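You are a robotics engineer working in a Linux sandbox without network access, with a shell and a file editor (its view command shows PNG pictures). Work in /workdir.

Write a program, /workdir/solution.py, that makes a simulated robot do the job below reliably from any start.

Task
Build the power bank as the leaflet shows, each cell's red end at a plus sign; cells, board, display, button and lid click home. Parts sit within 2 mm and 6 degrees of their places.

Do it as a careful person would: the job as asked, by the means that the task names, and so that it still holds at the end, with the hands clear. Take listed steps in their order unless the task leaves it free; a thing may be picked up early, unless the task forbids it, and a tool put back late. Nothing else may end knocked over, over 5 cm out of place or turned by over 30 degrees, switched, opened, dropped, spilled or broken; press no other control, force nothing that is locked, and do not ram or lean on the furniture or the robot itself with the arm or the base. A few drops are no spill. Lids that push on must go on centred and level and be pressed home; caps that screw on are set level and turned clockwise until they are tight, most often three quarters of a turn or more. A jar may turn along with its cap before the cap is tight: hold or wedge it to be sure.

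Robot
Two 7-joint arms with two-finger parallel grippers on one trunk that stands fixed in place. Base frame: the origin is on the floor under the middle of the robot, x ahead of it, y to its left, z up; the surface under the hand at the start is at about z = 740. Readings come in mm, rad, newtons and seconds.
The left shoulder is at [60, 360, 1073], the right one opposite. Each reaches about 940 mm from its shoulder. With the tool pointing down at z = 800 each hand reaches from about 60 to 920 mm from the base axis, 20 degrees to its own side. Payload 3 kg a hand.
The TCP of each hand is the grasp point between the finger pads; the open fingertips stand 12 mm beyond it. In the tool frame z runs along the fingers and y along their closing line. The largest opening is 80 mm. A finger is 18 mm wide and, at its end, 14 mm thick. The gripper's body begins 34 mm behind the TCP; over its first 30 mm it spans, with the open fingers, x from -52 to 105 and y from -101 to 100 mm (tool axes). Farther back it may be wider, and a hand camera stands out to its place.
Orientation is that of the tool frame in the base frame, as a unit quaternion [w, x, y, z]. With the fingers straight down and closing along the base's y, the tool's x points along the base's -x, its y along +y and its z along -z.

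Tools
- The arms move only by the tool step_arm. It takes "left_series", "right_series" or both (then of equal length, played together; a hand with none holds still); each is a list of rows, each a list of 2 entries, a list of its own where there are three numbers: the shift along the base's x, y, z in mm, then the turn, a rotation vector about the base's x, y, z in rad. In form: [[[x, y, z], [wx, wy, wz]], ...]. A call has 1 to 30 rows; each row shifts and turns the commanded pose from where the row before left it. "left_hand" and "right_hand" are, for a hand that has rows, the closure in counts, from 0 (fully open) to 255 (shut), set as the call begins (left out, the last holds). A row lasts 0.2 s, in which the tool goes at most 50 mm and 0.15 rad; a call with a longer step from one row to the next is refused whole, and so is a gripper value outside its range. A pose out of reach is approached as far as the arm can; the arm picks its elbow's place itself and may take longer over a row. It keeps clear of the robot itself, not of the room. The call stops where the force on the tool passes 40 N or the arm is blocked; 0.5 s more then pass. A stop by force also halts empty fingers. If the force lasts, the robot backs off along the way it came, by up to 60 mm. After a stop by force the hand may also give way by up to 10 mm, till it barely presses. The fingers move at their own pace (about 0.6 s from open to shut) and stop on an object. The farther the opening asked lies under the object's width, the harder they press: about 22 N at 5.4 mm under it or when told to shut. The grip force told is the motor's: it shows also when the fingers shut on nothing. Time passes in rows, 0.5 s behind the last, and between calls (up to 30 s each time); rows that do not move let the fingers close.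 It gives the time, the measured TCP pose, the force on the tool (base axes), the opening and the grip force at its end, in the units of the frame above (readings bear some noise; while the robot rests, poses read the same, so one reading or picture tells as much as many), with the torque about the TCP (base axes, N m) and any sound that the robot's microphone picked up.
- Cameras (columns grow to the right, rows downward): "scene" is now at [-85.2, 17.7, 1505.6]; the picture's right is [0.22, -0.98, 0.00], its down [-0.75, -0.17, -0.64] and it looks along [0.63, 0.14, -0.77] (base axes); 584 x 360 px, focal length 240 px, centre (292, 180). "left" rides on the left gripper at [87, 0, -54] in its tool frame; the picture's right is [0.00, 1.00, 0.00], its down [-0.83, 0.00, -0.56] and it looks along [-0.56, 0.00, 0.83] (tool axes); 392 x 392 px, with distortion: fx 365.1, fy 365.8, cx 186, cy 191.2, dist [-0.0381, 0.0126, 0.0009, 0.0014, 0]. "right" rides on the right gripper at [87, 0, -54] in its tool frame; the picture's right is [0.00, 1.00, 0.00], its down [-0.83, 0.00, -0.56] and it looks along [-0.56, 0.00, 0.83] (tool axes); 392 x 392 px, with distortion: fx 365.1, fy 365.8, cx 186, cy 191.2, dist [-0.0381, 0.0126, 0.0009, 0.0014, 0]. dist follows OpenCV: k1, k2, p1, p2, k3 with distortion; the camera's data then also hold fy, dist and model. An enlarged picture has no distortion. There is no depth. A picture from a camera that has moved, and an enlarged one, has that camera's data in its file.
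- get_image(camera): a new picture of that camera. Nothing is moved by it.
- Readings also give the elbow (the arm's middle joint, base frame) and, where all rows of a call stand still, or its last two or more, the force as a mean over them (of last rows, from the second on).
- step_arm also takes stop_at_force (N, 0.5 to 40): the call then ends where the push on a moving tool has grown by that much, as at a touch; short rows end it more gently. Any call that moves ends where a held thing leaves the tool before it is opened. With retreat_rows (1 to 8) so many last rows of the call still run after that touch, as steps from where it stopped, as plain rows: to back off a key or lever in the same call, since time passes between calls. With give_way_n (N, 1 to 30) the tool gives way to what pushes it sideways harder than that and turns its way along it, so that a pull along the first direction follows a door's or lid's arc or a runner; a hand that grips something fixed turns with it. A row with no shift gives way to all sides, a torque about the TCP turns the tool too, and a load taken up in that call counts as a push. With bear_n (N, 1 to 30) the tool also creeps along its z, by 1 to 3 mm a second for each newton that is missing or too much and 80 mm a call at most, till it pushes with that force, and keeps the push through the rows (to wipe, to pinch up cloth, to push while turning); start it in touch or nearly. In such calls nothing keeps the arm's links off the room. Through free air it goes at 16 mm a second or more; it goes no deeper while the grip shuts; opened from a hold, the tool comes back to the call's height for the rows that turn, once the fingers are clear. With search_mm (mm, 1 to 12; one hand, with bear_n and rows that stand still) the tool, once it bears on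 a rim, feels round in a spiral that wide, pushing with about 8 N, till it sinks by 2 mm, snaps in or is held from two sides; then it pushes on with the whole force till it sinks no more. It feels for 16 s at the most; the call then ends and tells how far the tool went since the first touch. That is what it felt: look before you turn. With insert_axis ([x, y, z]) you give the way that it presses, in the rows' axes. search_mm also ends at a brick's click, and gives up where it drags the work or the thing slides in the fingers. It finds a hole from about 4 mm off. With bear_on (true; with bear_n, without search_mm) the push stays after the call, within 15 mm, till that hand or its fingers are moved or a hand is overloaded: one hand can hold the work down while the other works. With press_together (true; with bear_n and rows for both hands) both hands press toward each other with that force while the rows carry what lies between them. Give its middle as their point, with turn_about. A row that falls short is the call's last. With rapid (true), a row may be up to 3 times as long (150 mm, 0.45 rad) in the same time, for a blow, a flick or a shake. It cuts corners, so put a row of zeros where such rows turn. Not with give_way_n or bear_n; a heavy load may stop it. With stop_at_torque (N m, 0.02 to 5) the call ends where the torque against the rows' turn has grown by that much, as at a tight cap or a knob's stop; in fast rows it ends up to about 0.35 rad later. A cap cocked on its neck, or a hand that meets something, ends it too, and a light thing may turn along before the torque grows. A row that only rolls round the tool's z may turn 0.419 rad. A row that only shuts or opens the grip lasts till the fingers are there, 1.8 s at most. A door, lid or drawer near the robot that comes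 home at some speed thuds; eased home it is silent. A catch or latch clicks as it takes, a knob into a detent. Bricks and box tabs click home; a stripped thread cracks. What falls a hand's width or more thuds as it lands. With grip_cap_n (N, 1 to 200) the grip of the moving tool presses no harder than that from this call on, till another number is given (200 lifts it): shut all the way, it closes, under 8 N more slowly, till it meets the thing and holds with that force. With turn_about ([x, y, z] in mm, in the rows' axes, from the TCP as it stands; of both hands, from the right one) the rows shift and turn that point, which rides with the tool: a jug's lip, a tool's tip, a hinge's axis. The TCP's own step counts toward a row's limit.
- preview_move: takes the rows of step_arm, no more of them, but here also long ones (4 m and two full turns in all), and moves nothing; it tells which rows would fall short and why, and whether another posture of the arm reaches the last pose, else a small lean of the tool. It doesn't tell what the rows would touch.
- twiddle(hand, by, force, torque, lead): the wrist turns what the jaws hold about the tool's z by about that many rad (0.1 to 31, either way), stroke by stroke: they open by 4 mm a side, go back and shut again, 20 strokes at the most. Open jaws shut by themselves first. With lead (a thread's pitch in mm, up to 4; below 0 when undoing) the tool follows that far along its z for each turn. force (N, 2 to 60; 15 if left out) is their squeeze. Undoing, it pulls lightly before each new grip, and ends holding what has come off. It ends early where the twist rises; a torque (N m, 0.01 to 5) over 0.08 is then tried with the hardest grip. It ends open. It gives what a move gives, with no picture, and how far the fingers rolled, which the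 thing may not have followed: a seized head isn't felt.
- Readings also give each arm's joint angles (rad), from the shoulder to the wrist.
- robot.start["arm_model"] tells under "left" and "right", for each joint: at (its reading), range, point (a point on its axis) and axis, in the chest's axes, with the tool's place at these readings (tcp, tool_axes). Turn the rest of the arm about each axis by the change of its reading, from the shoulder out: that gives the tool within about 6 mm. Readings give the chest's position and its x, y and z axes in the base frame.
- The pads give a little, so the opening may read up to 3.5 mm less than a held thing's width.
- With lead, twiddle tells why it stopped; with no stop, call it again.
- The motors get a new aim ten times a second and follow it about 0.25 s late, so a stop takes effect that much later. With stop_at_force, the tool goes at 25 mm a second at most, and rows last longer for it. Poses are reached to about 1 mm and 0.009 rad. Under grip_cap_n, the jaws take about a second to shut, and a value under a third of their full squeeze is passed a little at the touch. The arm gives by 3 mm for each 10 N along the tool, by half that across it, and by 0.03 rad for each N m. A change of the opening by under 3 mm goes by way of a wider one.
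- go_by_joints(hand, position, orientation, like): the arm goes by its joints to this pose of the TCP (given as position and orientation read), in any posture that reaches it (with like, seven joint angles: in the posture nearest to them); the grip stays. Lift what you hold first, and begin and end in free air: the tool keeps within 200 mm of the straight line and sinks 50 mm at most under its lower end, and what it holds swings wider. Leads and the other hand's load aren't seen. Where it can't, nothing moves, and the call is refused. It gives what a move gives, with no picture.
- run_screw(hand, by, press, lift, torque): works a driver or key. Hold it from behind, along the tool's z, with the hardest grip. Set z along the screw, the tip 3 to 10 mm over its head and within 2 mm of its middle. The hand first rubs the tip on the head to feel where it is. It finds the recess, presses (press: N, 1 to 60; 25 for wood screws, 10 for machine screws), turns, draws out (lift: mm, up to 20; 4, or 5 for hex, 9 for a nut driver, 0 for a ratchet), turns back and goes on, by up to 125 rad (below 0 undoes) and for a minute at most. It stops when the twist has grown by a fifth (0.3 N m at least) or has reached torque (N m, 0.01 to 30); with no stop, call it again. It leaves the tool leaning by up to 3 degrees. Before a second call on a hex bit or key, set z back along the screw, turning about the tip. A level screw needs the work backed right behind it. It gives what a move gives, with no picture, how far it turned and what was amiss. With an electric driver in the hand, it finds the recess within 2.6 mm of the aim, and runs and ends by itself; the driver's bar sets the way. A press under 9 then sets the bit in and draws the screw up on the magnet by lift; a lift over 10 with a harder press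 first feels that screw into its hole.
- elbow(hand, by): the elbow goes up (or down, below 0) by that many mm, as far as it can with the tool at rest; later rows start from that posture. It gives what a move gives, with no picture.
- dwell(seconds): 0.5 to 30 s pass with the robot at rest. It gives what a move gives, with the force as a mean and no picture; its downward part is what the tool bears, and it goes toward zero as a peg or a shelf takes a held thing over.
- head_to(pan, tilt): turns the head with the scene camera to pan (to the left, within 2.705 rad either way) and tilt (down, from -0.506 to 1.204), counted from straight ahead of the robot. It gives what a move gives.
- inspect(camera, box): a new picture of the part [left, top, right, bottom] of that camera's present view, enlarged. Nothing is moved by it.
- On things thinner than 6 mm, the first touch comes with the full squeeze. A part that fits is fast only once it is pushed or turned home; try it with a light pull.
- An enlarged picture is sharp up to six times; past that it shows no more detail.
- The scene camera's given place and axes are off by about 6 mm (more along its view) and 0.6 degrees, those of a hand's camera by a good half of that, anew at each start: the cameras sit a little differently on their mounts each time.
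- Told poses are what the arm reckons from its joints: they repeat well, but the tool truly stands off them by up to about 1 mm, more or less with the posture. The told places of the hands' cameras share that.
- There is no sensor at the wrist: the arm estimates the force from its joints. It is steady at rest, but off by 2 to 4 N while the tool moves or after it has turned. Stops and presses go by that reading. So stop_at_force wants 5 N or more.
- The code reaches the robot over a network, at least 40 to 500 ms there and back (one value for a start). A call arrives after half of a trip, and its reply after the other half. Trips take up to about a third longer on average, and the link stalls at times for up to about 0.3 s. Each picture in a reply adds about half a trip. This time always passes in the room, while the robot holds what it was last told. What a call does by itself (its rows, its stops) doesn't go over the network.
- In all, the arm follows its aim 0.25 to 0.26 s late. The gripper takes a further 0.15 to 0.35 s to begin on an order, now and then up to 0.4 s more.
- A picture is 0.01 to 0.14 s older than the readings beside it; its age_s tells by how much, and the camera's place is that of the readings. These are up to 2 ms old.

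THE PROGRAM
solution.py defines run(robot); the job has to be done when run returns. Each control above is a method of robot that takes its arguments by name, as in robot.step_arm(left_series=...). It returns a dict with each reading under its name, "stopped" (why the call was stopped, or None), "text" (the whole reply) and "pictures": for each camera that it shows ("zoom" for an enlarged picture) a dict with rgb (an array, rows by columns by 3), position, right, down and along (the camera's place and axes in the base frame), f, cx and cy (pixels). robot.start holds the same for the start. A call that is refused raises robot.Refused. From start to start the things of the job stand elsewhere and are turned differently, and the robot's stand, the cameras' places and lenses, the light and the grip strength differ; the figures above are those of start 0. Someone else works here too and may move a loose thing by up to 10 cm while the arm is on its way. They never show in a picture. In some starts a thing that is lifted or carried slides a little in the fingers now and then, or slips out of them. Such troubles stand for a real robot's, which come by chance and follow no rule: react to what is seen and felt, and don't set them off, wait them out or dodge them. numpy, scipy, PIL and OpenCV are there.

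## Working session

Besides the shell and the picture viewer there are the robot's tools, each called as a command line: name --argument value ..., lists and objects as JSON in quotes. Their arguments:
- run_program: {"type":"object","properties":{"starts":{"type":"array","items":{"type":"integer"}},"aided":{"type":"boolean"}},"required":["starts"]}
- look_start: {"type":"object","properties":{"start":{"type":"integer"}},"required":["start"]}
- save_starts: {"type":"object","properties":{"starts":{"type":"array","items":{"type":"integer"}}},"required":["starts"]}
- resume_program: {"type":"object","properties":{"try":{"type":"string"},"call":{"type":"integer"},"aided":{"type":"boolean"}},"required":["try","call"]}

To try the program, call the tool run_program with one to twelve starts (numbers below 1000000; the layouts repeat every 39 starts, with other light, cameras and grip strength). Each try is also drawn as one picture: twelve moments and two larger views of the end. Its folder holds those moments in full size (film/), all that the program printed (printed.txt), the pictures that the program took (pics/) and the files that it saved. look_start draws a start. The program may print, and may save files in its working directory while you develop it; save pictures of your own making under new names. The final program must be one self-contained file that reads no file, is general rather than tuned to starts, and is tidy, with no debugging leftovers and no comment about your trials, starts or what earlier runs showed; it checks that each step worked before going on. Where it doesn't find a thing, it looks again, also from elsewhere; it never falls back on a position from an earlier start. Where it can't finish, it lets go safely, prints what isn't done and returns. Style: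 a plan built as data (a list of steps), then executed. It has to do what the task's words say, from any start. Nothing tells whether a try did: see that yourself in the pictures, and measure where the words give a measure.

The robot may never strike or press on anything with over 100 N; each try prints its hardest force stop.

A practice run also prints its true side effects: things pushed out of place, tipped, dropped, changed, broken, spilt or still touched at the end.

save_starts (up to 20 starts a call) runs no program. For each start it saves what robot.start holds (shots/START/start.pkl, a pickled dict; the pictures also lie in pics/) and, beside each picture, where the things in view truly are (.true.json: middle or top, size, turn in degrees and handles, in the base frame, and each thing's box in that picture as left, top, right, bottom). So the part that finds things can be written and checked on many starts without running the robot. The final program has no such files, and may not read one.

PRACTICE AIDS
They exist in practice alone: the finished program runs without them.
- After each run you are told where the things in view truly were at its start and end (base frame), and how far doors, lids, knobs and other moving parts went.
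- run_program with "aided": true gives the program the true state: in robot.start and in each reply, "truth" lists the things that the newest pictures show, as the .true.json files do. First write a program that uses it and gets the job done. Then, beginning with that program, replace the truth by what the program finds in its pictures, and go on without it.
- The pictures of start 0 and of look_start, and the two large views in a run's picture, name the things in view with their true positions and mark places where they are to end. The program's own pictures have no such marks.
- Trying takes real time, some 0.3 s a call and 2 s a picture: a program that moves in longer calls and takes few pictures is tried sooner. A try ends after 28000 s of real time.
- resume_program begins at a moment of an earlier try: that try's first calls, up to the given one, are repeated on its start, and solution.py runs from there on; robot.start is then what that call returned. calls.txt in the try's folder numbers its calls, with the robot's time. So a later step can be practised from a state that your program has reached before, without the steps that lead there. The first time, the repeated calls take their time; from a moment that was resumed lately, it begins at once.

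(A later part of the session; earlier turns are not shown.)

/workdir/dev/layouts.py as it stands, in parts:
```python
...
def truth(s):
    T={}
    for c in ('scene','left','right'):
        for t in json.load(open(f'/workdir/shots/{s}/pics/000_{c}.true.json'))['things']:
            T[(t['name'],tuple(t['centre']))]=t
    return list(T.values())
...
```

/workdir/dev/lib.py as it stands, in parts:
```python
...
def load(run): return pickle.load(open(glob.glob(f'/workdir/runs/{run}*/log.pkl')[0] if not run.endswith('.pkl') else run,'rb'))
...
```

```bash
cd /workdir && cat src/50_scene.py src/60_builder.py
```

```text
# ---------------------------------------------------------------- what is known of the table

class Choice(NamedTuple):
    """A way to take a part and where to bring it."""
    cost: float
    hand: Hand
    grip: Grip
    opening: float
    goal: np.ndarray


NO_WAY = Choice(np.inf, None, None, 0.0, None)


class Scene:
    """Where the case and the loose parts were seen, what the case holds, and what a hand can do there."""

    def __init__(self, hands):
        self.hands = hands
        self.bench = None
        self.case = None
        self.assembly = CASE.shape
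        self.loose = Counter([CASE, *(step.kind for step in PLAN)])
        self.seen = {kind: [] for kind in KINDS}
        self.failed = []

    def shape_of(self, kind):
        return self.assembly if kind is CASE else kind.shape

    def seat(self, step):
        self.assembly = self.assembly.with_part(step.kind.shape, pose(p=step.home))
        self.loose[step.kind] -= 1
        self.failed = []
        CASE.pattern = Pattern(self.assembly, np.eye(4))

    def note(self, view):
        """Takes over what a wide view shows, in place of what was seen there before."""
        self.bench.note(view)
        for kind in KINDS:
            count = self.loose[kind]
            new = [s for s in kind.pattern.find(view, self.bench, count + 2) if s.support > 0.3] if count else []
            old = [s for s in self.seen[kind] if not view.shows(kind.corners(s.T))]
            self.seen[kind] = []
            for sighting in sorted(new + old, key=lambda s: -s.support):
                if all(distance(sighting.T, s.T) > np.clip(0.25 * kind.size, 15, 40) for s in self.seen[kind]):
                    self.seen[kind].append(sighting)
            if kind in (CASE, CELL, PORT):
                for sighting in new[:count]:
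                    if sighting.support > 0.5:
                        strike_out(view, self.shape_of(kind), sighting.T)
            if kind is CASE and self.case is not None:
                strike_out(view, self.assembly, self.case)

    def forget(self, kind, T):
        self.seen[kind] = [s for s in self.seen[kind] if distance(s.T, T) > np.clip(0.25 * kind.size, 17, 40)]

    def things(self, but, at):
        """Shapes and poses of all that lies about, without the part of this kind at this pose."""
        found = [] if but is CASE or self.case is None else [(self.assembly, self.case)]
        for kind in KINDS[1:]:
            others = [s for s in self.seen[kind] if kind is not but or distance(s.T, at) > 17]
            found += [(kind.shape, s.T) for s in others[:self.loose[kind] - (kind is but)] if s.support > 0.4]
        return found

    def crowding(self, points, things):
        """A cost for how near these points come to things on their way down; infinite for table and wall."""
        if points[:, 2].min() < TABLE + 0.5 or self.bench.wall_gap(points).min() < 8:
            return np.inf
        low = points[points[:, 2] < TABLE + 45]
        for margin, cost in ((0.3, 30.0), (2.5, 4.0), (5.0, 1.0)):
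            if any(covers(shape, T, low, margin) for shape, T in things):
                return cost
        return 0.0

    def effort(self, hand, T, opening, things):
        """A cost for bringing this hand's tool to this pose."""
        strain = hand.strain(T)
        if strain == np.inf:
            return strain
        again = sum(distance(T, F) < 8 and angle_between(T, F) < 12 for F in self.failed)
        return strain + 6 * again + self.crowding(apply(T, gripper_points(opening)), things)

    def takings(self, kind, P, some_grips):
        """The ways to take the part at P with one of these grips, the cheapest first."""
        things, found = self.things(kind, P), []
        for hand, grip, (spare, cost) in product(self.hands, some_grips, ((13, 0), (7, 1.5))):
            opening = min(grip.width + spare, WIDEST)
            found.append(Choice(cost + grip.cost + self.effort(hand, P @ grip.G, opening, things), hand, grip, opening, None))
        return sorted((c for c in found if c.cost < np.inf), key=lambda c: c.cost)

    def cheapest(self, takings, goals, things):
        """The best of these takings with the best of these goals, each of which comes with a cost."""
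        best = NO_WAY
        for taking, (goal, cost) in product(takings, goals):
            if taking.cost + cost < best.cost:
                cost += taking.cost + self.effort(taking.hand, goal @ taking.grip.G, taking.grip.width + 6, things)
                best = min(best, taking._replace(cost=cost, goal=goal), key=lambda c: c.cost)
        return best

    def direct(self, step, P):
        """The best way to take the part at P straight to its place in the case."""
        goals = [(self.case @ pose(p=step.home) @ turned, 0) for turned in step.kind.turns]
        things = [thing for thing in self.things(step.kind, P) if thing[0] is not self.assembly]
        return self.cheapest(self.takings(step.kind, P, step.kind.setting), goals, things)

    def awkwardness(self, kind, places, P):
        """What it costs to have the part that now lies at P at each of these places, and the room round it there."""
        half = np.ptp(kind.shape.corners(), axis=0) / 2
        ground = spread_out(lattice([(-half[0], half[0]), (-half[1], half[1]), (0, 0)], 17), places)
        taken = [apply(T, shape.corners()) for shape, T in self.things(kind, P)]
        room = self.bench.room_at(ground, taken, [kind.corners(P)] * (kind in (CASE, LID))).min(1)
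        ends = spread_out(np.outer(SIDES, [half[0], 0, 0]), places)
        beyond = np.array([np.linalg.norm(ends[..., :2] - h.shoulder[:2], axis=2).max(1) - h.REACH + 20 for h in self.hands])
        cost = np.clip(beyond / 5 + 1, 0, 4).sum(0) + np.clip(beyond.min(0) / 2, 0, None)
        cost += np.clip(115 - self.bench.wall_gap(ends).min(1), 0, None) / 3 + np.clip(26 - room, 0, None) / 5
        return cost, room

    def spots(self, kind, P, count):
        """Some handy places on the bare mat for the part at P, as poses with their costs."""
        places = np.array(list(product(np.arange(self.bench.front + 20, 800, 14), np.arange(-300, 400, 14), [TABLE], range(0, 180, 15))))
        cost, room = self.awkwardness(kind, places, P)
        places, cost = places[room > 6], (cost + np.linalg.norm(places[:, :2] - P[:2, 3], axis=1) / 300)[room > 6]
        best = kind.pattern.apart(places, -cost, count, 40)
        goals = [(flat(*places[k]) @ flat(0, 0, 0, half) @ kind.pattern.rest, cost[k]) for k in best for half in (0, 180)]
        return [(T, cost + abs(wrap(yaw_of(T) - yaw_of(P))) / 180) for T, cost in goals]

    def case_move(self):
        """The best way to a place where the case is handier for both hands, if it is worth the while."""
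        now = self.awkwardness(CASE, np.array([[*self.case[:2, 3], TABLE, yaw_of(self.case)]]), self.case)[0][0]
        if now < 2.5:
            return NO_WAY
        goals = [(T, cost) for T, cost in self.spots(CASE, self.case, 10) if cost < now - 0.5]
        return self.cheapest(self.takings(CASE, self.case, CASE.moving), goals, self.things(CASE, self.case))

    def detour(self, step, P):
        """The best way to a place from which the part at P can go straight into the case."""
        goals = [(T, cost + self.direct(step, T).cost) for T, cost in self.spots(step.kind, P, 6)]
        return self.cheapest(self.takings(step.kind, P, step.kind.moving), goals, self.things(step.kind, P))

    def release_height(self, step, tool, width):
        """The least height over its place at which a part can be let go, the fingers clear of the case."""
        points = apply(tool, np.r_[gripper_points(width), gripper_points(width + 7)])
        heights = np.arange(step.let_go[0], step.let_go[1] + 0.1, 0.25)
        return next((h for h in heights if not covers(self.assembly, self.case, points + h * UP, 0.9)), None)


def covers(shape, T, points, margin):
    """Whether any of these points lies within or under a thing, grown by the margin."""
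    points = apply(inverse(T), points)
    points = points[(np.abs(points - shape.middle()) < np.ptp(shape.corners(), axis=0) / 2 + 15).all(1)]
    return len(points) > 0 and shape.hides(points, 1e5 * T[2, :3], margin).any()
# ---------------------------------------------------------------- doing the work

class Mishap(Exception):
    """Something went otherwise than planned; the builder looks again and tries anew."""


class Held(NamedTuple):
    kind: Kind
    grip: Grip
    origin: np.ndarray
    inside: np.ndarray      # the part's pose in the tool frame


class Builder:
    CARRY = TABLE + 36.0
    HOVER = 28.0
    STATIONS = {"right": [(x, -60) for x in (380, 540, 700)] + [(x, -290) for x in (700, 540, 380)],
                "left": [(x, 170) for x in (380, 540, 700)] + [(x, 400) for x in (700, 540, 380)]}

    def __init__(self, robot):
        self.hands = [Hand(robot, "right"), Hand(robot, "left")]
        self.hand = self.hands[1]
        self.scene = Scene(self.hands)
        self.held = None

    # ---- moving

    def travel(self, goal, **options):
        """Up, across and down to the goal, keeping away from the leaflets."""
        hand, bench = self.hand, self.scene.bench
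        outline = gripper_points(WIDEST)
        if self.held:
            outline = np.r_[outline, self.held.kind.corners(self.held.inside)]
        ends = [shifted(T, max(0, self.CARRY - apply(T, outline)[:, 2].min()) * UP) for T in (hand.aim, goal)]
        way = [ends[0], ends[1], goal]
        if bench:
            radius = np.linalg.norm(outline[:, :2], axis=1).max()
            limit = bench.nearest_foot(ends[0][1, 3], ends[1][1, 3], radius) - radius
            if angle_between(*ends) > 8 or distance(*ends) > 150:
                way[1:1] = [shifted(T, [min(0, limit - T[0, 3]), 0, 0]) for T in ends]
        way = [b for a, b in zip([hand.aim] + way, way) if distance(a, b) > 0.1 or angle_between(a, b) > 0.1]
        if not hand.move(*way, **options):
            raise Mishap(f"the {hand.name} hand stopped on its way: {hand.reading['stopped']}")
        if options.get("rest", 4) and (distance(hand.T, goal) > 6 or angle_between(hand.T, goal) > 4):
            self.scene.failed.append(goal)
            raise Mishap(f"the {hand.name} hand falls short")

    def park(self):
        self.travel(tool_pose((350, 400 * self.hand.side, 950), 0), opening=WIDEST)

    def use(self, hand):
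        if hand is not self.hand:
            self.park()
            self.hand = hand

    # ---- looking

    def survey(self, heading=0.0):
        """Looks over the whole table with both hands."""
        views = []
        for hand in sorted(self.hands, key=lambda h: h is self.hand):
            self.use(hand)
            for x, y in self.STATIONS[hand.name]:
                if not hand.move(tool_pose((x, y, 937), heading), opening=WIDEST):
                    raise Mishap("the arm was stopped while looking round")
                if hand.correction is None:
                    hand.calibrate()
                views.append(read_colours(hand.look()))
        self.scene.bench = Bench(views)
        self.scene.seen = {kind: [] for kind in KINDS}
        for view in views:
            self.scene.note(view)

    def overlook(self, point, aside=0.0):
        """Brings a camera over this point, a hand's length away, and notes what lies there."""
        self.use(min(self.hands, key=lambda h: h.span(point) - 80 * (h is self.hand and h.span(point) < 780)))
        hand = self.hand
        heading = 0.6 * hand.bearing(point) + aside
        place = np.r_[point[:2], TABLE + 140] - about_z(heading) @ [45, 0, 0]
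        place[:2] -= unit(place[:2] - hand.shoulder[:2]) * max(0, hand.span(place) - 770)
        place[0] = min(place[0], self.scene.bench.nearest_foot(place[1], place[1], 110) - 45)
        self.travel(tool_pose(place, heading), opening=WIDEST)
        view = read_colours(hand.look())
        self.scene.note(view)
        return view

    def confirm(self, kind, sighting):
        """The exact pose of a sighting, if an enlarged picture shows that kind's edges there."""
        shape, guess = self.scene.shape_of(kind), sighting.T
        view = self.hand.look(kind.corners(guess), 9)
        guesses = [guess, guess @ flat(0, 0, 0, 180)] if kind in (CASE, LID) else [guess]
        columns = view.doubt(guess, 1.5 + 0.012 * kind.size, 7, (3, 3, min(250 / kind.size, 7)))
        found = max((fit(shape, T, view, columns) for T in guesses), key=lambda f: f.support)
        found = fit(shape, kind.tidy(found.T), view, view.doubt(found.T, 0.7, 3, 2))
        sure = found.support > 0.45 and found.support * sighting.support > 0.25
        return Fit(kind.tidy(found.T), sighting.support) if sure else None

    def locate(self, kind):
        """Finds a part of this kind, looking round anew and from other sides if need be."""
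        scene = self.scene
        for aside in (0, 35, -35):
            if aside:
                self.survey(aside / 2)
            dismissed = []
            for _ in range(4):
                sightings = [s for s in scene.seen[kind] if all(distance(s.T, T) > 20 for T in dismissed)]
                if not sightings:
                    break
                guess = max(sightings, key=lambda s: min(s.support, 0.7) - 0.1 * sum(distance(s.T, F) < 40 for F in scene.failed))
                wide = self.overlook(kind.middle(guess.T), aside)
                near = [s for s in scene.seen[kind] if wide.shows(kind.corners(s.T))]
                for sighting in sorted(near, key=lambda s: distance(s.T, guess.T) / 100 - s.support)[:2]:
                    found = self.confirm(kind, sighting)
                    scene.forget(kind, sighting.T)
                    if found:
                        scene.seen[kind].insert(0, found)
                        return found.T
                    dismissed.append(sighting.T)
                if not near:
                    dismissed.append(guess.T)
        raise Mishap(f"no {kind.name} is to be seen")

    def see_case(self, view, others=(), off=1.5):
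        """Takes the case's pose anew from a close view."""
        scene = self.scene
        for size in (off, 3 * off):
            found = fit(scene.assembly, scene.case, view, doubt((size, size, off), (0.1, 0.1, 0.6 * size)), others)
            if found.support > 0.5:
                scene.case = found.T
                return
        scene.case = None
        raise Mishap("the case is not where it was")

    def see_held(self, view):
        """Takes the held part's pose in the fingers anew from a close view."""
        kind, guess = self.held.kind, view.tool @ self.held.inside
        for size in (1, 3):
            swing = min(6.0, 300 / kind.size)
            found = fit(kind.shape, guess, view, doubt(np.array([1.2, 0.3, 1.2]) * size, np.array([0.7, swing, 0.7]) * size, view.tool))
            if found.support > 0.5:
                self.held = self.held._replace(inside=inverse(view.tool) @ kind.tidy(found.T))
                return found.T
        raise Mishap(f"the {kind.name} does not show between the fingers")

    # ---- handling

    def pick(self, kind, P, choice):
        """Looks at the part once more from close by, takes it and lifts it."""
        self.use(choice.hand)
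        hand, grip, shape = self.hand, choice.grip, self.scene.shape_of(kind)
        self.travel(shifted(P @ grip.G, 30 * UP), opening=choice.opening)
        view = hand.look(kind.corners(P), 8)
        found = fit(shape, P, view, doubt((1.5, 1.5, 2), (1.5, 1.5, min(2, 100 / kind.size))))
        if found.support < 0.5:
            raise Mishap(f"the {kind.name} is not where it was")
        P = kind.tidy(found.T)
        tool = P @ grip.G
        self.scene.failed.append(tool)
        hand.move(shifted(tool, 22 * UP), stride=10, rest=1)
        if not hand.move(tool, stride=4, stop_at_force=9):
            hand.rise(30)
            raise Mishap(f"the fingers met something on their way to the {kind.name}")
        hand.set_opening(0)
        if not -4.5 < hand.opening - grip.width < 2.5:
            hand.set_opening(choice.opening)
            hand.rise(30)
            raise Mishap(f"the fingers did not close on the {kind.name} as they should")
        self.scene.failed.pop()
        self.scene.forget(kind, P)
        self.held = Held(kind, grip, P, inverse(hand.T) @ P)
        hand.rise(20, stride=8, rest=0)

    def carry(self, goal):
        """Brings the held part to this pose."""
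        self.travel(goal @ inverse(self.held.inside), stride=30)
        if self.hand.opening < self.held.grip.width - 5:
            raise Mishap(f"the {self.held.kind.name} left the fingers")

    def lower(self, goal):
        """Lowers the held part to this pose without turning it; returns the height that it stopped short by."""
        hand, kind = self.hand, self.held.kind
        end = kind.middle(goal) - (hand.T @ self.held.inside)[:3, :3] @ kind.shape.middle() - hand.T[:3, :3] @ self.held.inside[:3, 3]
        if hand.slide(end + 8 * UP, stride=3, rest=2, stop_at_force=7):
            hand.slide(end, stride=1.5, stop_at_force=7)
        return hand.T[2, 3] - end[2]

    def let_go(self):
        self.hand.set_opening(min(self.held.grip.width + 6, WIDEST))
        self.held = None
        self.hand.rise(28)

    def put_down(self, goal):
        """Sets the held part on the table at this pose."""
        kind = self.held.kind
        self.carry(shifted(goal, 25 * UP))
        self.lower(shifted(goal, 0.5 * UP))
        self.let_go()
        self.scene.seen[kind].insert(0, Fit(goal, 1.0))

    def align(self, step, goal_in_case):
        """Holds the part over its place, as the camera shows both."""
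        hand, scene, kind = self.hand, self.scene, step.kind
        lift = self.HOVER - kind.corners(goal_in_case)[:, 2].min()
        for _ in range(3):
            hover = shifted(scene.case @ goal_in_case, lift * UP)
            aside = -step.peek * (hover @ inverse(self.held.inside))[:3, 0]
            self.carry(shifted(hover, aside))
            view = hand.look(np.r_[kind.corners(hand.T @ self.held.inside), kind.corners(scene.case @ goal_in_case)], 20)
            part = self.see_held(view)
            self.see_case(view, [(kind.shape, part)])
            wanted = shifted(scene.case @ goal_in_case, lift * UP)
            if distance(shifted(wanted, aside), part) < 3 and angle_between(wanted, part) < 3:
                break
        hand.move(wanted @ inverse(self.held.inside), stride=8)

    def set_in(self, step, goal):
        """Lowers the held part into its place and lets it go."""
        hand, scene = self.hand, self.scene
        goal_in_case = inverse(scene.case) @ goal
        for _ in range(4):
            self.align(step, goal_in_case)
            goal = scene.case @ goal_in_case
            height = scene.release_height(step, goal @ inverse(self.held.inside), self.held.grip.width)
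            if height is None:
                raise Mishap(f"the fingers have no room to set the {step.kind.name} in")
            if self.lower(shifted(goal, height * UP)) < 1.5:
                self.let_go()
                return goal_in_case
            hand.rise(15)
        raise Mishap(f"the {step.kind.name} does not go into its place")

    def offset_of(self, step, goal_in_case):
        """How far the part lies off its place: shift in the case's axes and turn in degrees."""
        scene, kind = self.scene, step.kind
        goal = scene.case @ goal_in_case
        view = self.hand.look(kind.corners(goal), 20)
        guess = shifted(goal, UP)
        found = fit(kind.shape, guess, view, doubt((1, 1, 2.5), min(3, 200 / kind.size)), [(scene.assembly, scene.case)])
        self.see_case(view, [(kind.shape, found.T)])
        if found.support < 0.45:
            raise Mishap(f"the {kind.name} does not show in its place")
        part = kind.tidy(inverse(scene.case) @ found.T)
        return kind.middle(part) - kind.middle(goal_in_case), angle_between(part, goal_in_case)

    def press(self, step, goal_in_case, force):
        """Presses on the part with shut fingers; returns how far over their places the pressed points stay."""
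        hand, proud = self.hand, []
        hand.set_opening(0)
        for point in step.presses:
            end = apply(self.scene.case @ pose(p=step.home), point) + FINGERTIP * UP
            hand.slide(end + 9 * UP, stride=15, rest=1)
            hand.slide(end - 9 * UP, stride=1.5, stop_at_force=force)
            proud.append(hand.T[2, 3] - end[2])
            hand.slide(end + 12 * UP, stride=8, rest=0)
        hand.slide(end + 30 * UP, stride=10, opening=50)
        return proud

    def do(self, step):
        """One try at a step of the plan."""
        scene, kind = self.scene, step.kind
        if scene.case is None:
            scene.case = self.locate(CASE)
        P = self.locate(kind)
        choice = scene.direct(step, P)
        if choice.cost == np.inf:
            raise Mishap(f"no hand can bring the {kind.name} to the case")
        self.pick(kind, P, choice)
        self.hand.clicks = 0
        goal = self.set_in(step, choice.goal)
        self.offset_of(step, goal)
        if step.presses:
            self.press(step, goal, 14)
            self.offset_of(step, goal)
        scene.seat(step)

    def recover(self):
        """Frees the hand after a mishap."""
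        if self.held and self.hand.opening > self.held.grip.width - 5:
            self.put_down(self.held.origin)
        self.held = None

    def build(self):
        self.survey()
        for step in PLAN:
            for _ in range(2):
                try:
                    self.do(step)
                    break
                except Mishap as mishap:
                    print(f"{step.title}: {mishap}")
                    self.recover()
            else:
                break
        self.park()


def run(robot):
    Builder(robot).build()
```

```bash
cd /workdir && cat dev/debug.py dev/lib.py dev/plantest.py dev/show.py dev/build.sh dev/layouts.py
```

```text
# ---------------------------------------------------------------- development hooks
import pickle, traceback, sys, time
LOG=[]; OUT=[]; STATE={'truth':{}}
def fmt(x):
    if isinstance(x,np.ndarray): return '['+' '.join(f'{v:.2f}' if abs(v)<100 else f'{v:.1f}' for v in x.ravel())+']'
    if isinstance(x,(float,np.floating)): return f'{x:.2f}'
    if isinstance(x,(tuple,list)): return '('+' '.join(fmt(v) for v in x)+')'
    return str(x)
def say(*a): OUT.append(' '.join(fmt(x) for x in a))
def six(T):
    R=about_z(-yaw_of(T))@T[:3,:3]; return np.r_[T[:3,3],np.degrees(rotvec(R))[:2],yaw_of(T)]
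def err6(T): return np.r_[T[:3,3],np.degrees(rotvec(T))]
def name_of(shape):
    for k in KINDS:
        if k.shape is shape: return k.name
    return 'case' if len(shape.blocks)>10 else 'fingers'
_fit=fit
def fit(shape,guess,view,columns,others=()):
    f=_fit(shape,guess,view,columns,others); who=sys._getframe(1).f_code.co_name
    if who=='<genexpr>': who=sys._getframe(2).f_code.co_name
    if not hasattr(view,'idx'): view.idx=-1
    else: LOG[view.idx]['fits'].append(dict(who=who,name=name_of(shape),guess=guess,columns=columns,T=f.T,support=f.support,others=[(name_of(s),T) for s,T in others]))
    say(f'    fit#{view.idx} {who} {name_of(shape)} s={f.support:.2f}',six(f.T),'d',np.r_[apply(f.T,shape.middle())-apply(guess,shape.middle()),angle_between(f.T,guess)]); return f
_look=Hand.look
def look(self,*a,**k):
    v=_look(self,*a,**k); v.idx=len(LOG); b=STATE['b']
    LOG.append(dict(pic=dict(rgb=v.rgb,f=v.f,cx=v.centre[0],cy=v.centre[1],position=v.T[:3,3],right=v.T[:3,0],down=v.T[:3,1],along=v.T[:3,2]),tool=v.tool,opening=self.opening,hand=self.name,who=sys._getframe(1).f_code.co_name,fits=[],seated=sum(1 for _ in STATE['seated']),truth=STATE.get('last')))
    return v
Hand.look=look
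_play=Hand.play
def play(self,rows,opening=None,**o):
    r=_play(self,rows,opening,**o); t=self.reading
    extra=[l for l in t['text'].split('\n') if l and not l.startswith(('left','right','chest','head','time','truth'))]
    if extra or t['stopped'] or 'stop_at_force' in o: say('      play t=%.0f'%t['time'],self.T[:3,3],'aim',self.aim[:3,3],'F',self.read('contact_force'),'w',self.opening,(t['stopped'] or '')[:60],[e[:90] for e in extra])
    return r
Hand.play=play
def trace(cls,name,show):
    f=getattr(cls,name)
    def g(self,*a,**k):
        try: r=f(self,*a,**k)
        except Mishap as m:
            if not getattr(m,'told',0): say('  !!',name,m); m.told=1
            raise
        show(self,r,*a); return r
    setattr(cls,name,g)
_do=Builder.do
def do(self,step): say('=====',step.title,'t=%.0f'%self.hand.reading['time']); return _do(self,step)
Builder.do=do
trace(Hand,'calibrate',lambda s,r: say('  calib',s.name,None if s.correction is None else err6(s.correction)))
trace(Builder,'survey',lambda s,r,*a: say('  survey',*[f"{k.name}:"+','.join(f'{x.support:.2f}@{x.T[0,3]:.0f}/{x.T[1,3]:.0f}' for x in v[:s.scene.loose[k]+1]) for k,v in s.scene.seen.items() if v]))
trace(Builder,'confirm',lambda s,r,k,*a: say('  confirm',k.name,r and r.support))
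trace(Builder,'pick',lambda s,r,k,P,c: say('  picked',k.name,c.hand.name,'cost',c.cost,'w',s.hand.opening,'twist',s.hand.twist(s.hand.T)))
trace(Builder,'see_held',lambda s,r,v: say('  inhand',err6(s.held.grip.G@s.held.inside)))
trace(Builder,'align',lambda s,r,st,g: say('  aligned',err6(inverse(s.scene.case@g)@s.hand.T@s.held.inside)))
trace(Builder,'lower',lambda s,r,g: say('  lowered',err6(inverse(g)@s.hand.T@s.held.inside)))
trace(Scene,'release_height',lambda s,r,*a: say('  release at',r))
trace(Builder,'offset_of',lambda s,r,*a: say('  offset',r,'clicks',s.hand.clicks))
trace(Builder,'press',lambda s,r,*a: say('  pressed',r,'clicks',s.hand.clicks))
trace(Scene,'seat',lambda s,r,st: STATE['seated'].append(st.title))
class Spy:
    def __init__(s,r): s.r=r
    def __getattr__(s,n):
        f=getattr(s.r,n)
        if not callable(f) or n=='Refused': return f
        def g(**k):
            r=f(**k)
            if isinstance(r,dict) and r.get('truth'): STATE['last']=r['truth']
            return r
        return g
def run(robot):
    b=STATE['b']=Builder(Spy(robot)); STATE['seated']=[]
    try: b.build()
    except Exception: say(traceback.format_exc()); print(traceback.format_exc()[-600:])
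    finally:
        print('seated',len(STATE['seated']),'t=%.0f'%b.hand.reading['time'])
        pickle.dump(LOG,open('log.pkl','wb')); open('trace.txt','w').write('\n'.join(OUT))
import sys,pickle,glob
src='\n'.join(open(f).read() for f in sorted(glob.glob('/workdir/src/*.py')))
exec(src)
np.set_printoptions(precision=2,suppress=True,linewidth=200)
def sheet(ims,cols,out='/workdir/tmp/v.png',size=392):
    ims=[cv2.resize(i,(size,int(size*i.shape[0]/i.shape[1])),interpolation=cv2.INTER_AREA) for i in ims]
    h=max(i.shape[0] for i in ims); rows=(len(ims)+cols-1)//cols
    M=np.zeros((rows*h,cols*size,3),np.uint8)
    for k,i in enumerate(ims): M[k//cols*h:k//cols*h+i.shape[0],k%cols*size:(k%cols+1)*size]=i
    cv2.imwrite(out,M)
def load(run): return pickle.load(open(glob.glob(f'/workdir/runs/{run}*/log.pkl')[0] if not run.endswith('.pkl') else run,'rb'))
def view_of(e):
    v=View(e['pic']); v.tool=e['tool']; v.hiders=[(finger_shape(e['opening']),v.tool)] if e['who']!='calibrate' else []; return v
_A={}
def shape_for(name,e):
    if name=='fingers': return finger_shape(e['opening'])
    if name!='case': return [k for k in KINDS if k.name==name][0].shape
    n=e['seated']
    if n not in _A:
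        A=CASE.shape
        for st in PLAN[:n]: A=A.with_part(st.kind.shape,pose(p=st.home))
        _A[n]=A
    return _A[n]
def six(T):
    R=about_z(-yaw_of(T))@T[:3,:3]; return np.r_[T[:3,3],np.degrees(rotvec(R))[:2],yaw_of(T)]
def err6(T): return np.r_[T[:3,3],np.degrees(rotvec(T))]
def draw(v,items,k=2,tag=''):
    im=cv2.resize(v.rgb[...,::-1],None,fx=k,fy=k,interpolation=cv2.INTER_CUBIC)
    for (S,T,oth),col in zip(items,((0,255,255),(255,0,255),(255,255,0),(0,128,255))):
        for a,b in (Probes(v,S,T,oth).pixels+.5)*k-.5: cv2.line(im,tuple(np.int32(a*16)),tuple(np.int32(b*16)),col,1,cv2.LINE_AA,4)
    cv2.putText(im,tag,(5,25),0,.8,(0,255,255),2); return im
def drawn(e,tag='',fits=True):
    last={f['name']:f for f in e['fits']} if fits else {}
    return draw(view_of(e),[(shape_for(n,e),f['T'],[(shape_for(a,e),T) for a,T in f['others']]) for n,f in last.items()],tag=tag+' '+e['who']+' '+' '.join(f"{f['support']:.2f}" for f in last.values()))
import sys,time; sys.path.insert(0,'/workdir/dev')
from lib import *
from layouts import truth
class R: start={'pictures':{'left':0,'right':0},**{f'{h}_orientation':[0,0,1,0] for h in('left','right')},**{f'{h}_position':[0,0,0] for h in('left','right')}}
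N={'power bank case':CASE,'power bank lid':LID,'round cell':CELL,'port plate':PORT,'charging board':BOARD,'contact bridge':BRIDGE,'torch plate':TORCH,'charge display':DISPLAY,'button cap':BUTTON}
def scene_of(s):
    T=truth(s); sc=Scene([Hand(R,'right'),Hand(R,'left')]); B=Bench.__new__(Bench); sc.bench=B
    lf=[t for t in T if t['name']=='power bank leaflet']; mb=[t for t in T if t['name']=='small parts board']
    B.front=mb[0]['centre'][0]-205 if mb else 356; yr=mb[0]['centre'][1]+130 if mb else -260; B.left=yr+730
    lf=lf[0] if lf else dict(centre=[B.front+560,yr+300,0],yaw=-90)
    B.foot=np.where(np.abs(B.YS-lf['centre'][1])<222,lf['centre'][0]-101+(B.YS-lf['centre'][1])*np.tan(np.radians(-90-lf['yaw'])),996)
    B.bare=(B.XS[:,None]>B.front)&(B.XS[:,None]<B.foot)&(B.YS>yr)&(B.YS<B.left); B.extent=B.bare.copy()
    for t in T:
        F=flat(*t['centre'],t['yaw']); B.bare&=~B.outline(apply(F,np.array(list(product(*[(-a/2,a/2) for a in t['size']])))),1)
        if t['name'] in N: k=N[t['name']]; P=F@pose(p=-k.shape.middle()); P[2,3]=max(P[2,3],740); sc.seen[k].append(Fit(P,.9))
    return sc
if __name__=='__main__':
  for s in map(int,sys.argv[1:]):
    sc=scene_of(s); out=[]; t0=time.time()
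    if not sc.seen[CASE]: print(s,'nocase'); continue
    sc.case=sc.seen[CASE][0].T; now=sc.awkwardness(CASE,np.array([[*sc.case[:2,3],TABLE,yaw_of(sc.case)]]),sc.case)[0][0]; c=sc.case_move(); out.append(f'case {now:.0f}')
    if c.cost<np.inf: out.append(f'->{c.cost:.1f}@{c.goal[0,3]:.0f},{c.goal[1,3]:.0f}'); sc.case=c.goal
    elif now>2.5: out.append(f'STAYS({len(sc.takings(CASE,sc.case,CASE.moving))})')
    for st in PLAN:
        if not sc.seen[st.kind]: continue
        P=min((x.T for x in sc.seen[st.kind]),key=lambda P:sc.direct(st,P).cost); d=sc.direct(st,P)
        if d.cost>8: e=sc.detour(st,P); out.append(f'{st.kind.name[-5:]}:{d.cost:.0f}/{e.cost:.0f}')
        sc.forget(st.kind,P); sc.loose[st.kind]-=1; sc.bench.bare|=sc.bench.outline(st.kind.corners(P),2)&sc.bench.extent&(P[2,3]<750 and st.kind is CELL)
    print(s,*out,f'{time.time()-t0:.0f}s',end=' | ')
# show.py RUN cols size idx... (idx ending in r = raw)
import sys; sys.path.insert(0,'/workdir/dev')
from lib import *
ims=[]; L=load(sys.argv[1])
for a in sys.argv[4:]:
    if '_' in a: L=load(a); continue
    ims.append(drawn(L[int(a.rstrip('r'))],a,not a.endswith('r')))
sheet(ims,int(sys.argv[2]),size=int(sys.argv[3]))
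#!/bin/bash
# usage: build.sh [extra files]  -> solution.py from src/[0-3]* + extras, or all of src when no extras
cd /workdir
python3 - "$@" <<'P'
import sys,glob
extra=sys.argv[1:]
files=sorted(glob.glob('src/*.py'))
if extra and extra[0]=='--low': files=[f for f in files if f[4] in '0123']; extra=extra[1:]
open('solution.py','w').write('\n\n\n'.join(open(f).read().strip('\n') for f in files+extra)+'\n')
P
python3 -m py_compile solution.py && wc -l solution.py
import json, numpy as np, cv2
def truth(s):
    T={}
    for c in ('scene','left','right'):
        for t in json.load(open(f'/workdir/shots/{s}/pics/000_{c}.true.json'))['things']:
            T[(t['name'],tuple(t['centre']))]=t
    return list(T.values())
if __name__=='__main__':
    col={'power bank case':(255,255,255),'round cell':(0,220,0),'charging board':(255,80,0),'power bank lid':(90,90,90),'contact bridge':(0,220,255),'port plate':(0,0,0),'torch plate':(0,120,255),'button cap':(0,0,255),'charge display':(200,255,200)}
    W,H=300,190;M=np.full((H*7,W*6,3),(70,90,50),np.uint8)
    for s in range(39):
        ox,oy=(s%6)*W,(s//6)*H
        T=sorted(truth(s),key=lambda t:(t['name'] in col,t['centre'][2]))
        for t in T:
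            a=np.radians(t['yaw']);R=np.array([[np.cos(a),-np.sin(a)],[np.sin(a),np.cos(a)]])
            c=np.array([[1,1],[1,-1],[-1,-1],[-1,1]])*np.array(t['size'][:2])/2@R.T+t['centre'][:2]
            px=np.c_[(520-c[:,1])*.3,(950-c[:,0])*.3]
            sub=M[oy:oy+H,ox:ox+W]
            cv2.fillPoly(sub,[np.int32(px*16)],col.get(t['name'],(150,150,150)),cv2.LINE_AA,4)
            if t['name']=='power bank case':
                e=t['centre'][:2]+R[:,0]*75; cv2.circle(sub,(int((520-e[1])*.3),int((950-e[0])*.3)),3,(0,0,255),-1)
        cv2.putText(M,str(s),(ox+3,oy+14),0,.5,(0,255,255));cv2.rectangle(M,(ox,oy),(ox+W,oy+H),(0,0,0))
    cv2.imwrite('/workdir/tmp/lay.png',M)
    import collections
    A=collections.defaultdict(list)
    for s in range(39):
        for t in truth(s): A[t['name']].append(t['centre']+[t['yaw'],t['tilt']])
    for k,v in A.items():
        v=np.array(v); print(k,len(v),v.min(0),v.max(0))
```

View /workdir/start0/pics/000_scene.png

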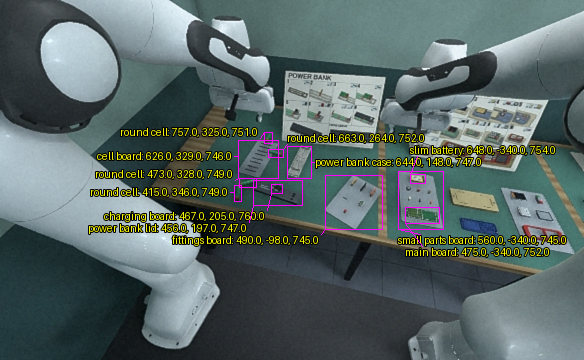

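```bash
cd /workdir && python3 dev/layouts.py && ls runs && python3 -c "
import sys; sys.path.insert(0,'dev')
from layouts import truth
for t in truth(4): print(t['name'],t['centre'],t['size'],t['yaw'])
"
```

```text
power bank case 39 [ 446.  -96.  747. -170.    0.] [831. 151. 747. 180.   0.]
contact bridge 39 [ 571. -259.  752. -122.    0.] [831. -27. 752. -55.   0.]
port plate 39 [ 553. -299.  753. -122.    0.] [813. -69. 753. -55.   0.]
round cell 156 [ 388.   11.  749. -174.    0.] [879. 519. 753. 179. 158.]
charging board 39 [ 376. -374.  747. -169.    0.] [836. 274. 760. 161.  10.]
power bank lid 39 [ 403. -155.  747. -143.    0.] [739. 197. 747. 149.   0.]
round loudspeaker 30 [ 588. -452.  754.  -90.    0.] [ 738. -302.  754.  -90.    0.]
slim battery 7 [ 648. -490.  754.  -90.    0.] [ 698. -340.  754.  -90.    0.]
vibration motor 8 [ 588. -490.  754.  -90.    0.] [ 688. -340.  754.  -90.    0.]
small parts board 6 [ 560. -440.  745.  -90.    0.] [ 610. -340.  745.  -90.    0.]
cell board 23 [ 528.  137.  746. -100.    0.] [710. 374. 746. -66.   0.]
fittings board 25 [ 490. -275.  745. -122.    0.] [700. -71. 745. -66.   0.]
main board 23 [ 475. -490.  752.  -90.    0.] [ 625. -340.  752.  -90.    0.]
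torch plate 38 [ 569. -338.  753. -122.    0.] [ 819. -111.  753.  -55.    0.]
charge display 35 [ 529. -306.  754. -122.    0.] [ 751. -101.  754.  -55.    0.]
button cap 27 [ 456. -257.  756. -122.    0.] [685. -73. 756. -55.   0.]
torch lamp 33 [ 538. -452.  754.  -90.    0.] [ 688. -302.  754.  -90.    0.]
earpiece 14 [ 538. -490.  753.  -90.    0.] [ 688. -340.  753.  -90.    0.]
power bank leaflet 3 [874. -38. 873. -99.   0.] [917. 133. 873. -80.   0.]
microphone 1 [ 688. -480.  753.  -90.    0.] [ 688. -480.  753.  -90.    0.]
002_start1
004_start0
005_start0
006_start0
007_start0
008_start18
009_start18
010_start18
011_start18
012_start39
012_start40
012_start41
013_start39
013_start51
013_start55
013_start65
013_start68
013_start71
014_start18
014_start19
014_start6
015_start18
015_start19
015_start26
015_start30
power bank case [753.0, -54.0, 747.0] [184.0, 49.0, 15.0] -73.0
contact bridge [622.0, -159.0, 752.0] [4.0, 41.0, 17.0] -92.0
port plate [621.0, -201.0, 753.0] [5.0, 41.0, 19.0] -92.0
torch plate [620.0, -243.0, 753.0] [5.0, 41.0, 19.0] -92.0
round cell [576.0, 154.0, 753.0] [65.0, 18.0, 18.0] 10.0
round cell [638.0, 295.0, 749.0] [65.0, 18.0, 18.0] -25.0
round cell [635.0, 200.0, 753.0] [65.0, 18.0, 18.0] -90.0
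round cell [635.0, 47.0, 749.0] [65.0, 18.0, 18.0] 176.0
charging board [645.0, -342.0, 747.0] [26.0, 38.0, 13.0] -166.0
charge display [545.0, -228.0, 754.0] [14.0, 21.0, 5.0] -92.0
button cap [479.0, -196.0, 756.0] [10.0, 10.0, 10.0] -92.0
power bank lid [473.0, -11.0, 747.0] [184.0, 49.0, 14.0] -129.0
torch lamp [588.0, -452.0, 754.0] [6.0, 13.0, 5.0] -90.0
fittings board [551.0, -199.0, 745.0] [130.0, 220.0, 11.0] -92.0
round loudspeaker [638.0, -452.0, 754.0] [18.0, 18.0, 5.0] -90.0
main board [525.0, -490.0, 752.0] [112.0, 45.0, 3.0] -90.0
```

View /workdir/tmp/lay.png

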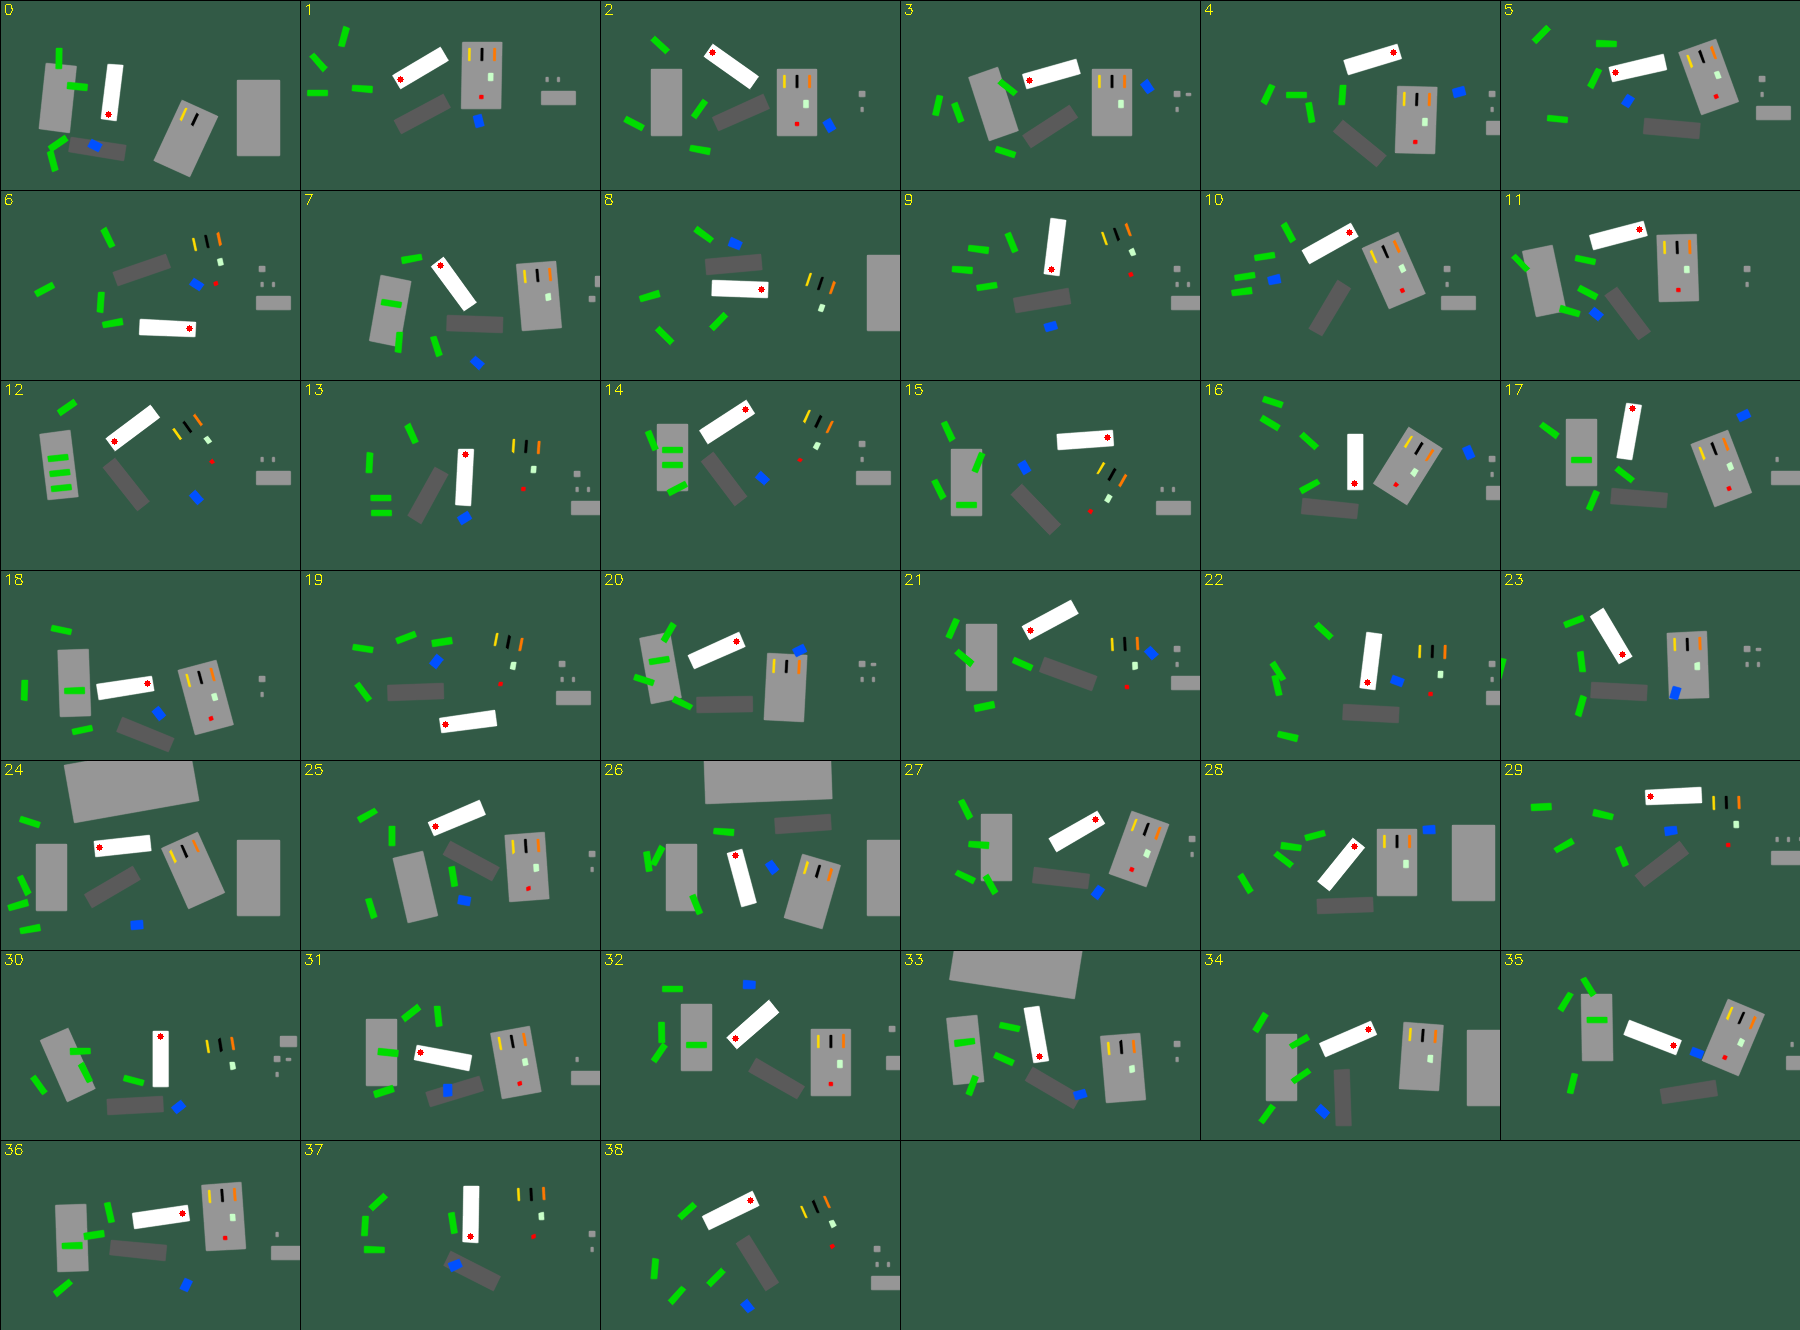

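```bash
cd /workdir && python3 -c "
import sys; sys.path.insert(0,'dev')
from lib import *
L=load('015_start26')
for i,e in enumerate(L): print(i,e['who'],e['seated'],[f['name'][:4] for f in e['fits']][:2],end='; ')
"
```

```text
0 calibrate 0 ['fing', 'fing']; 1 survey 0 []; 2 survey 0 []; 3 survey 0 []; 4 survey 0 []; 5 survey 0 []; 6 survey 0 []; 7 calibrate 0 ['fing', 'fing']; 8 survey 0 []; 9 survey 0 []; 10 survey 0 []; 11 survey 0 []; 12 survey 0 []; 13 survey 0 []; 14 overlook 0 []; 15 confirm 0 ['case', 'case']; 16 overlook 0 []; 17 confirm 0 ['cont', 'cont']; 18 pick 0 ['cont']; 19 align 0 ['cont', 'case']; 20 align 0 ['cont', 'case']; 21 offset_of 0 ['cont', 'case']; 22 overlook 1 []; 23 confirm 1 ['cell', 'cell']; 24 pick 1 ['cell']; 25 align 1 ['cell', 'case']; 26 offset_of 1 ['cell', 'case']; 27 offset_of 1 ['cell', 'case']; 28 overlook 2 []; 29 confirm 2 ['cell', 'cell']; 30 pick 2 ['cell']; 31 align 2 ['cell', 'case']; 32 offset_of 2 ['cell', 'case']; 33 offset_of 2 ['cell', 'case']; 34 overlook 3 []; 35 confirm 3 ['cell', 'cell']; 36 pick 3 ['cell']; 37 overlook 3 []; 38 overlook 3 []; 39 confirm 3 ['cell', 'cell']; 40 pick 3 ['cell']; 41 align 3 ['cell', 'case']; 42 offset_of 3 ['cell', 'case']; 43 offset_of 3 ['cell', 'case']; 44 overlook 4 []; 45 confirm 4 ['cell', 'cell']; 46 pick 4 ['cell']; 47 align 4 ['cell', 'case']; 48 offset_of 4 ['cell', 'case']; 49 offset_of 4 ['cell', 'case']; 50 overlook 5 []; 51 confirm 5 ['char', 'char']; 52 pick 5 ['char']; 53 align 5 ['char', 'case']; 54 offset_of 5 ['char', 'case']; 55 offset_of 5 ['char', 'case']; 56 overlook 6 []; 57 confirm 6 ['disp', 'disp']; 58 pick 6 ['disp']; 59 align 6 ['disp', 'case']; 60 overlook 6 []; 61 confirm 6 ['disp', 'disp']; 62 pick 6 ['disp']; 63 align 6 ['disp', 'case']; 64 offset_of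 6 ['disp', 'case']; 65 offset_of 6 ['disp', 'case']; 66 overlook 7 []; 67 confirm 7 ['butt', 'butt']; 68 pick 7 ['butt']; 69 align 7 ['butt', 'case']; 70 offset_of 7 ['butt', 'case']; 71 offset_of 7 ['butt', 'case']; 72 overlook 8 []; 73 confirm 8 ['torc', 'torc']; 74 pick 8 ['torc']; 75 align 8 ['torc', 'case']; 76 offset_of 8 ['torc', 'case']; 77 overlook 9 []; 78 confirm 9 ['port', 'port']; 79 pick 9 ['port']; 80 align 9 ['port', 'case']; 81 align 9 ['port', 'case']; 82 offset_of 9 ['port', 'case']; 83 overlook 10 []; 84 confirm 10 ['lid', 'lid']; 85 overlook 10 []; 86 confirm 10 ['lid', 'lid']; 
```

```bash
cd /workdir && python3 dev/show.py 015_start26 3 520 15r 21r 26r 54r 71r 82r
```

```text
(no output)
```

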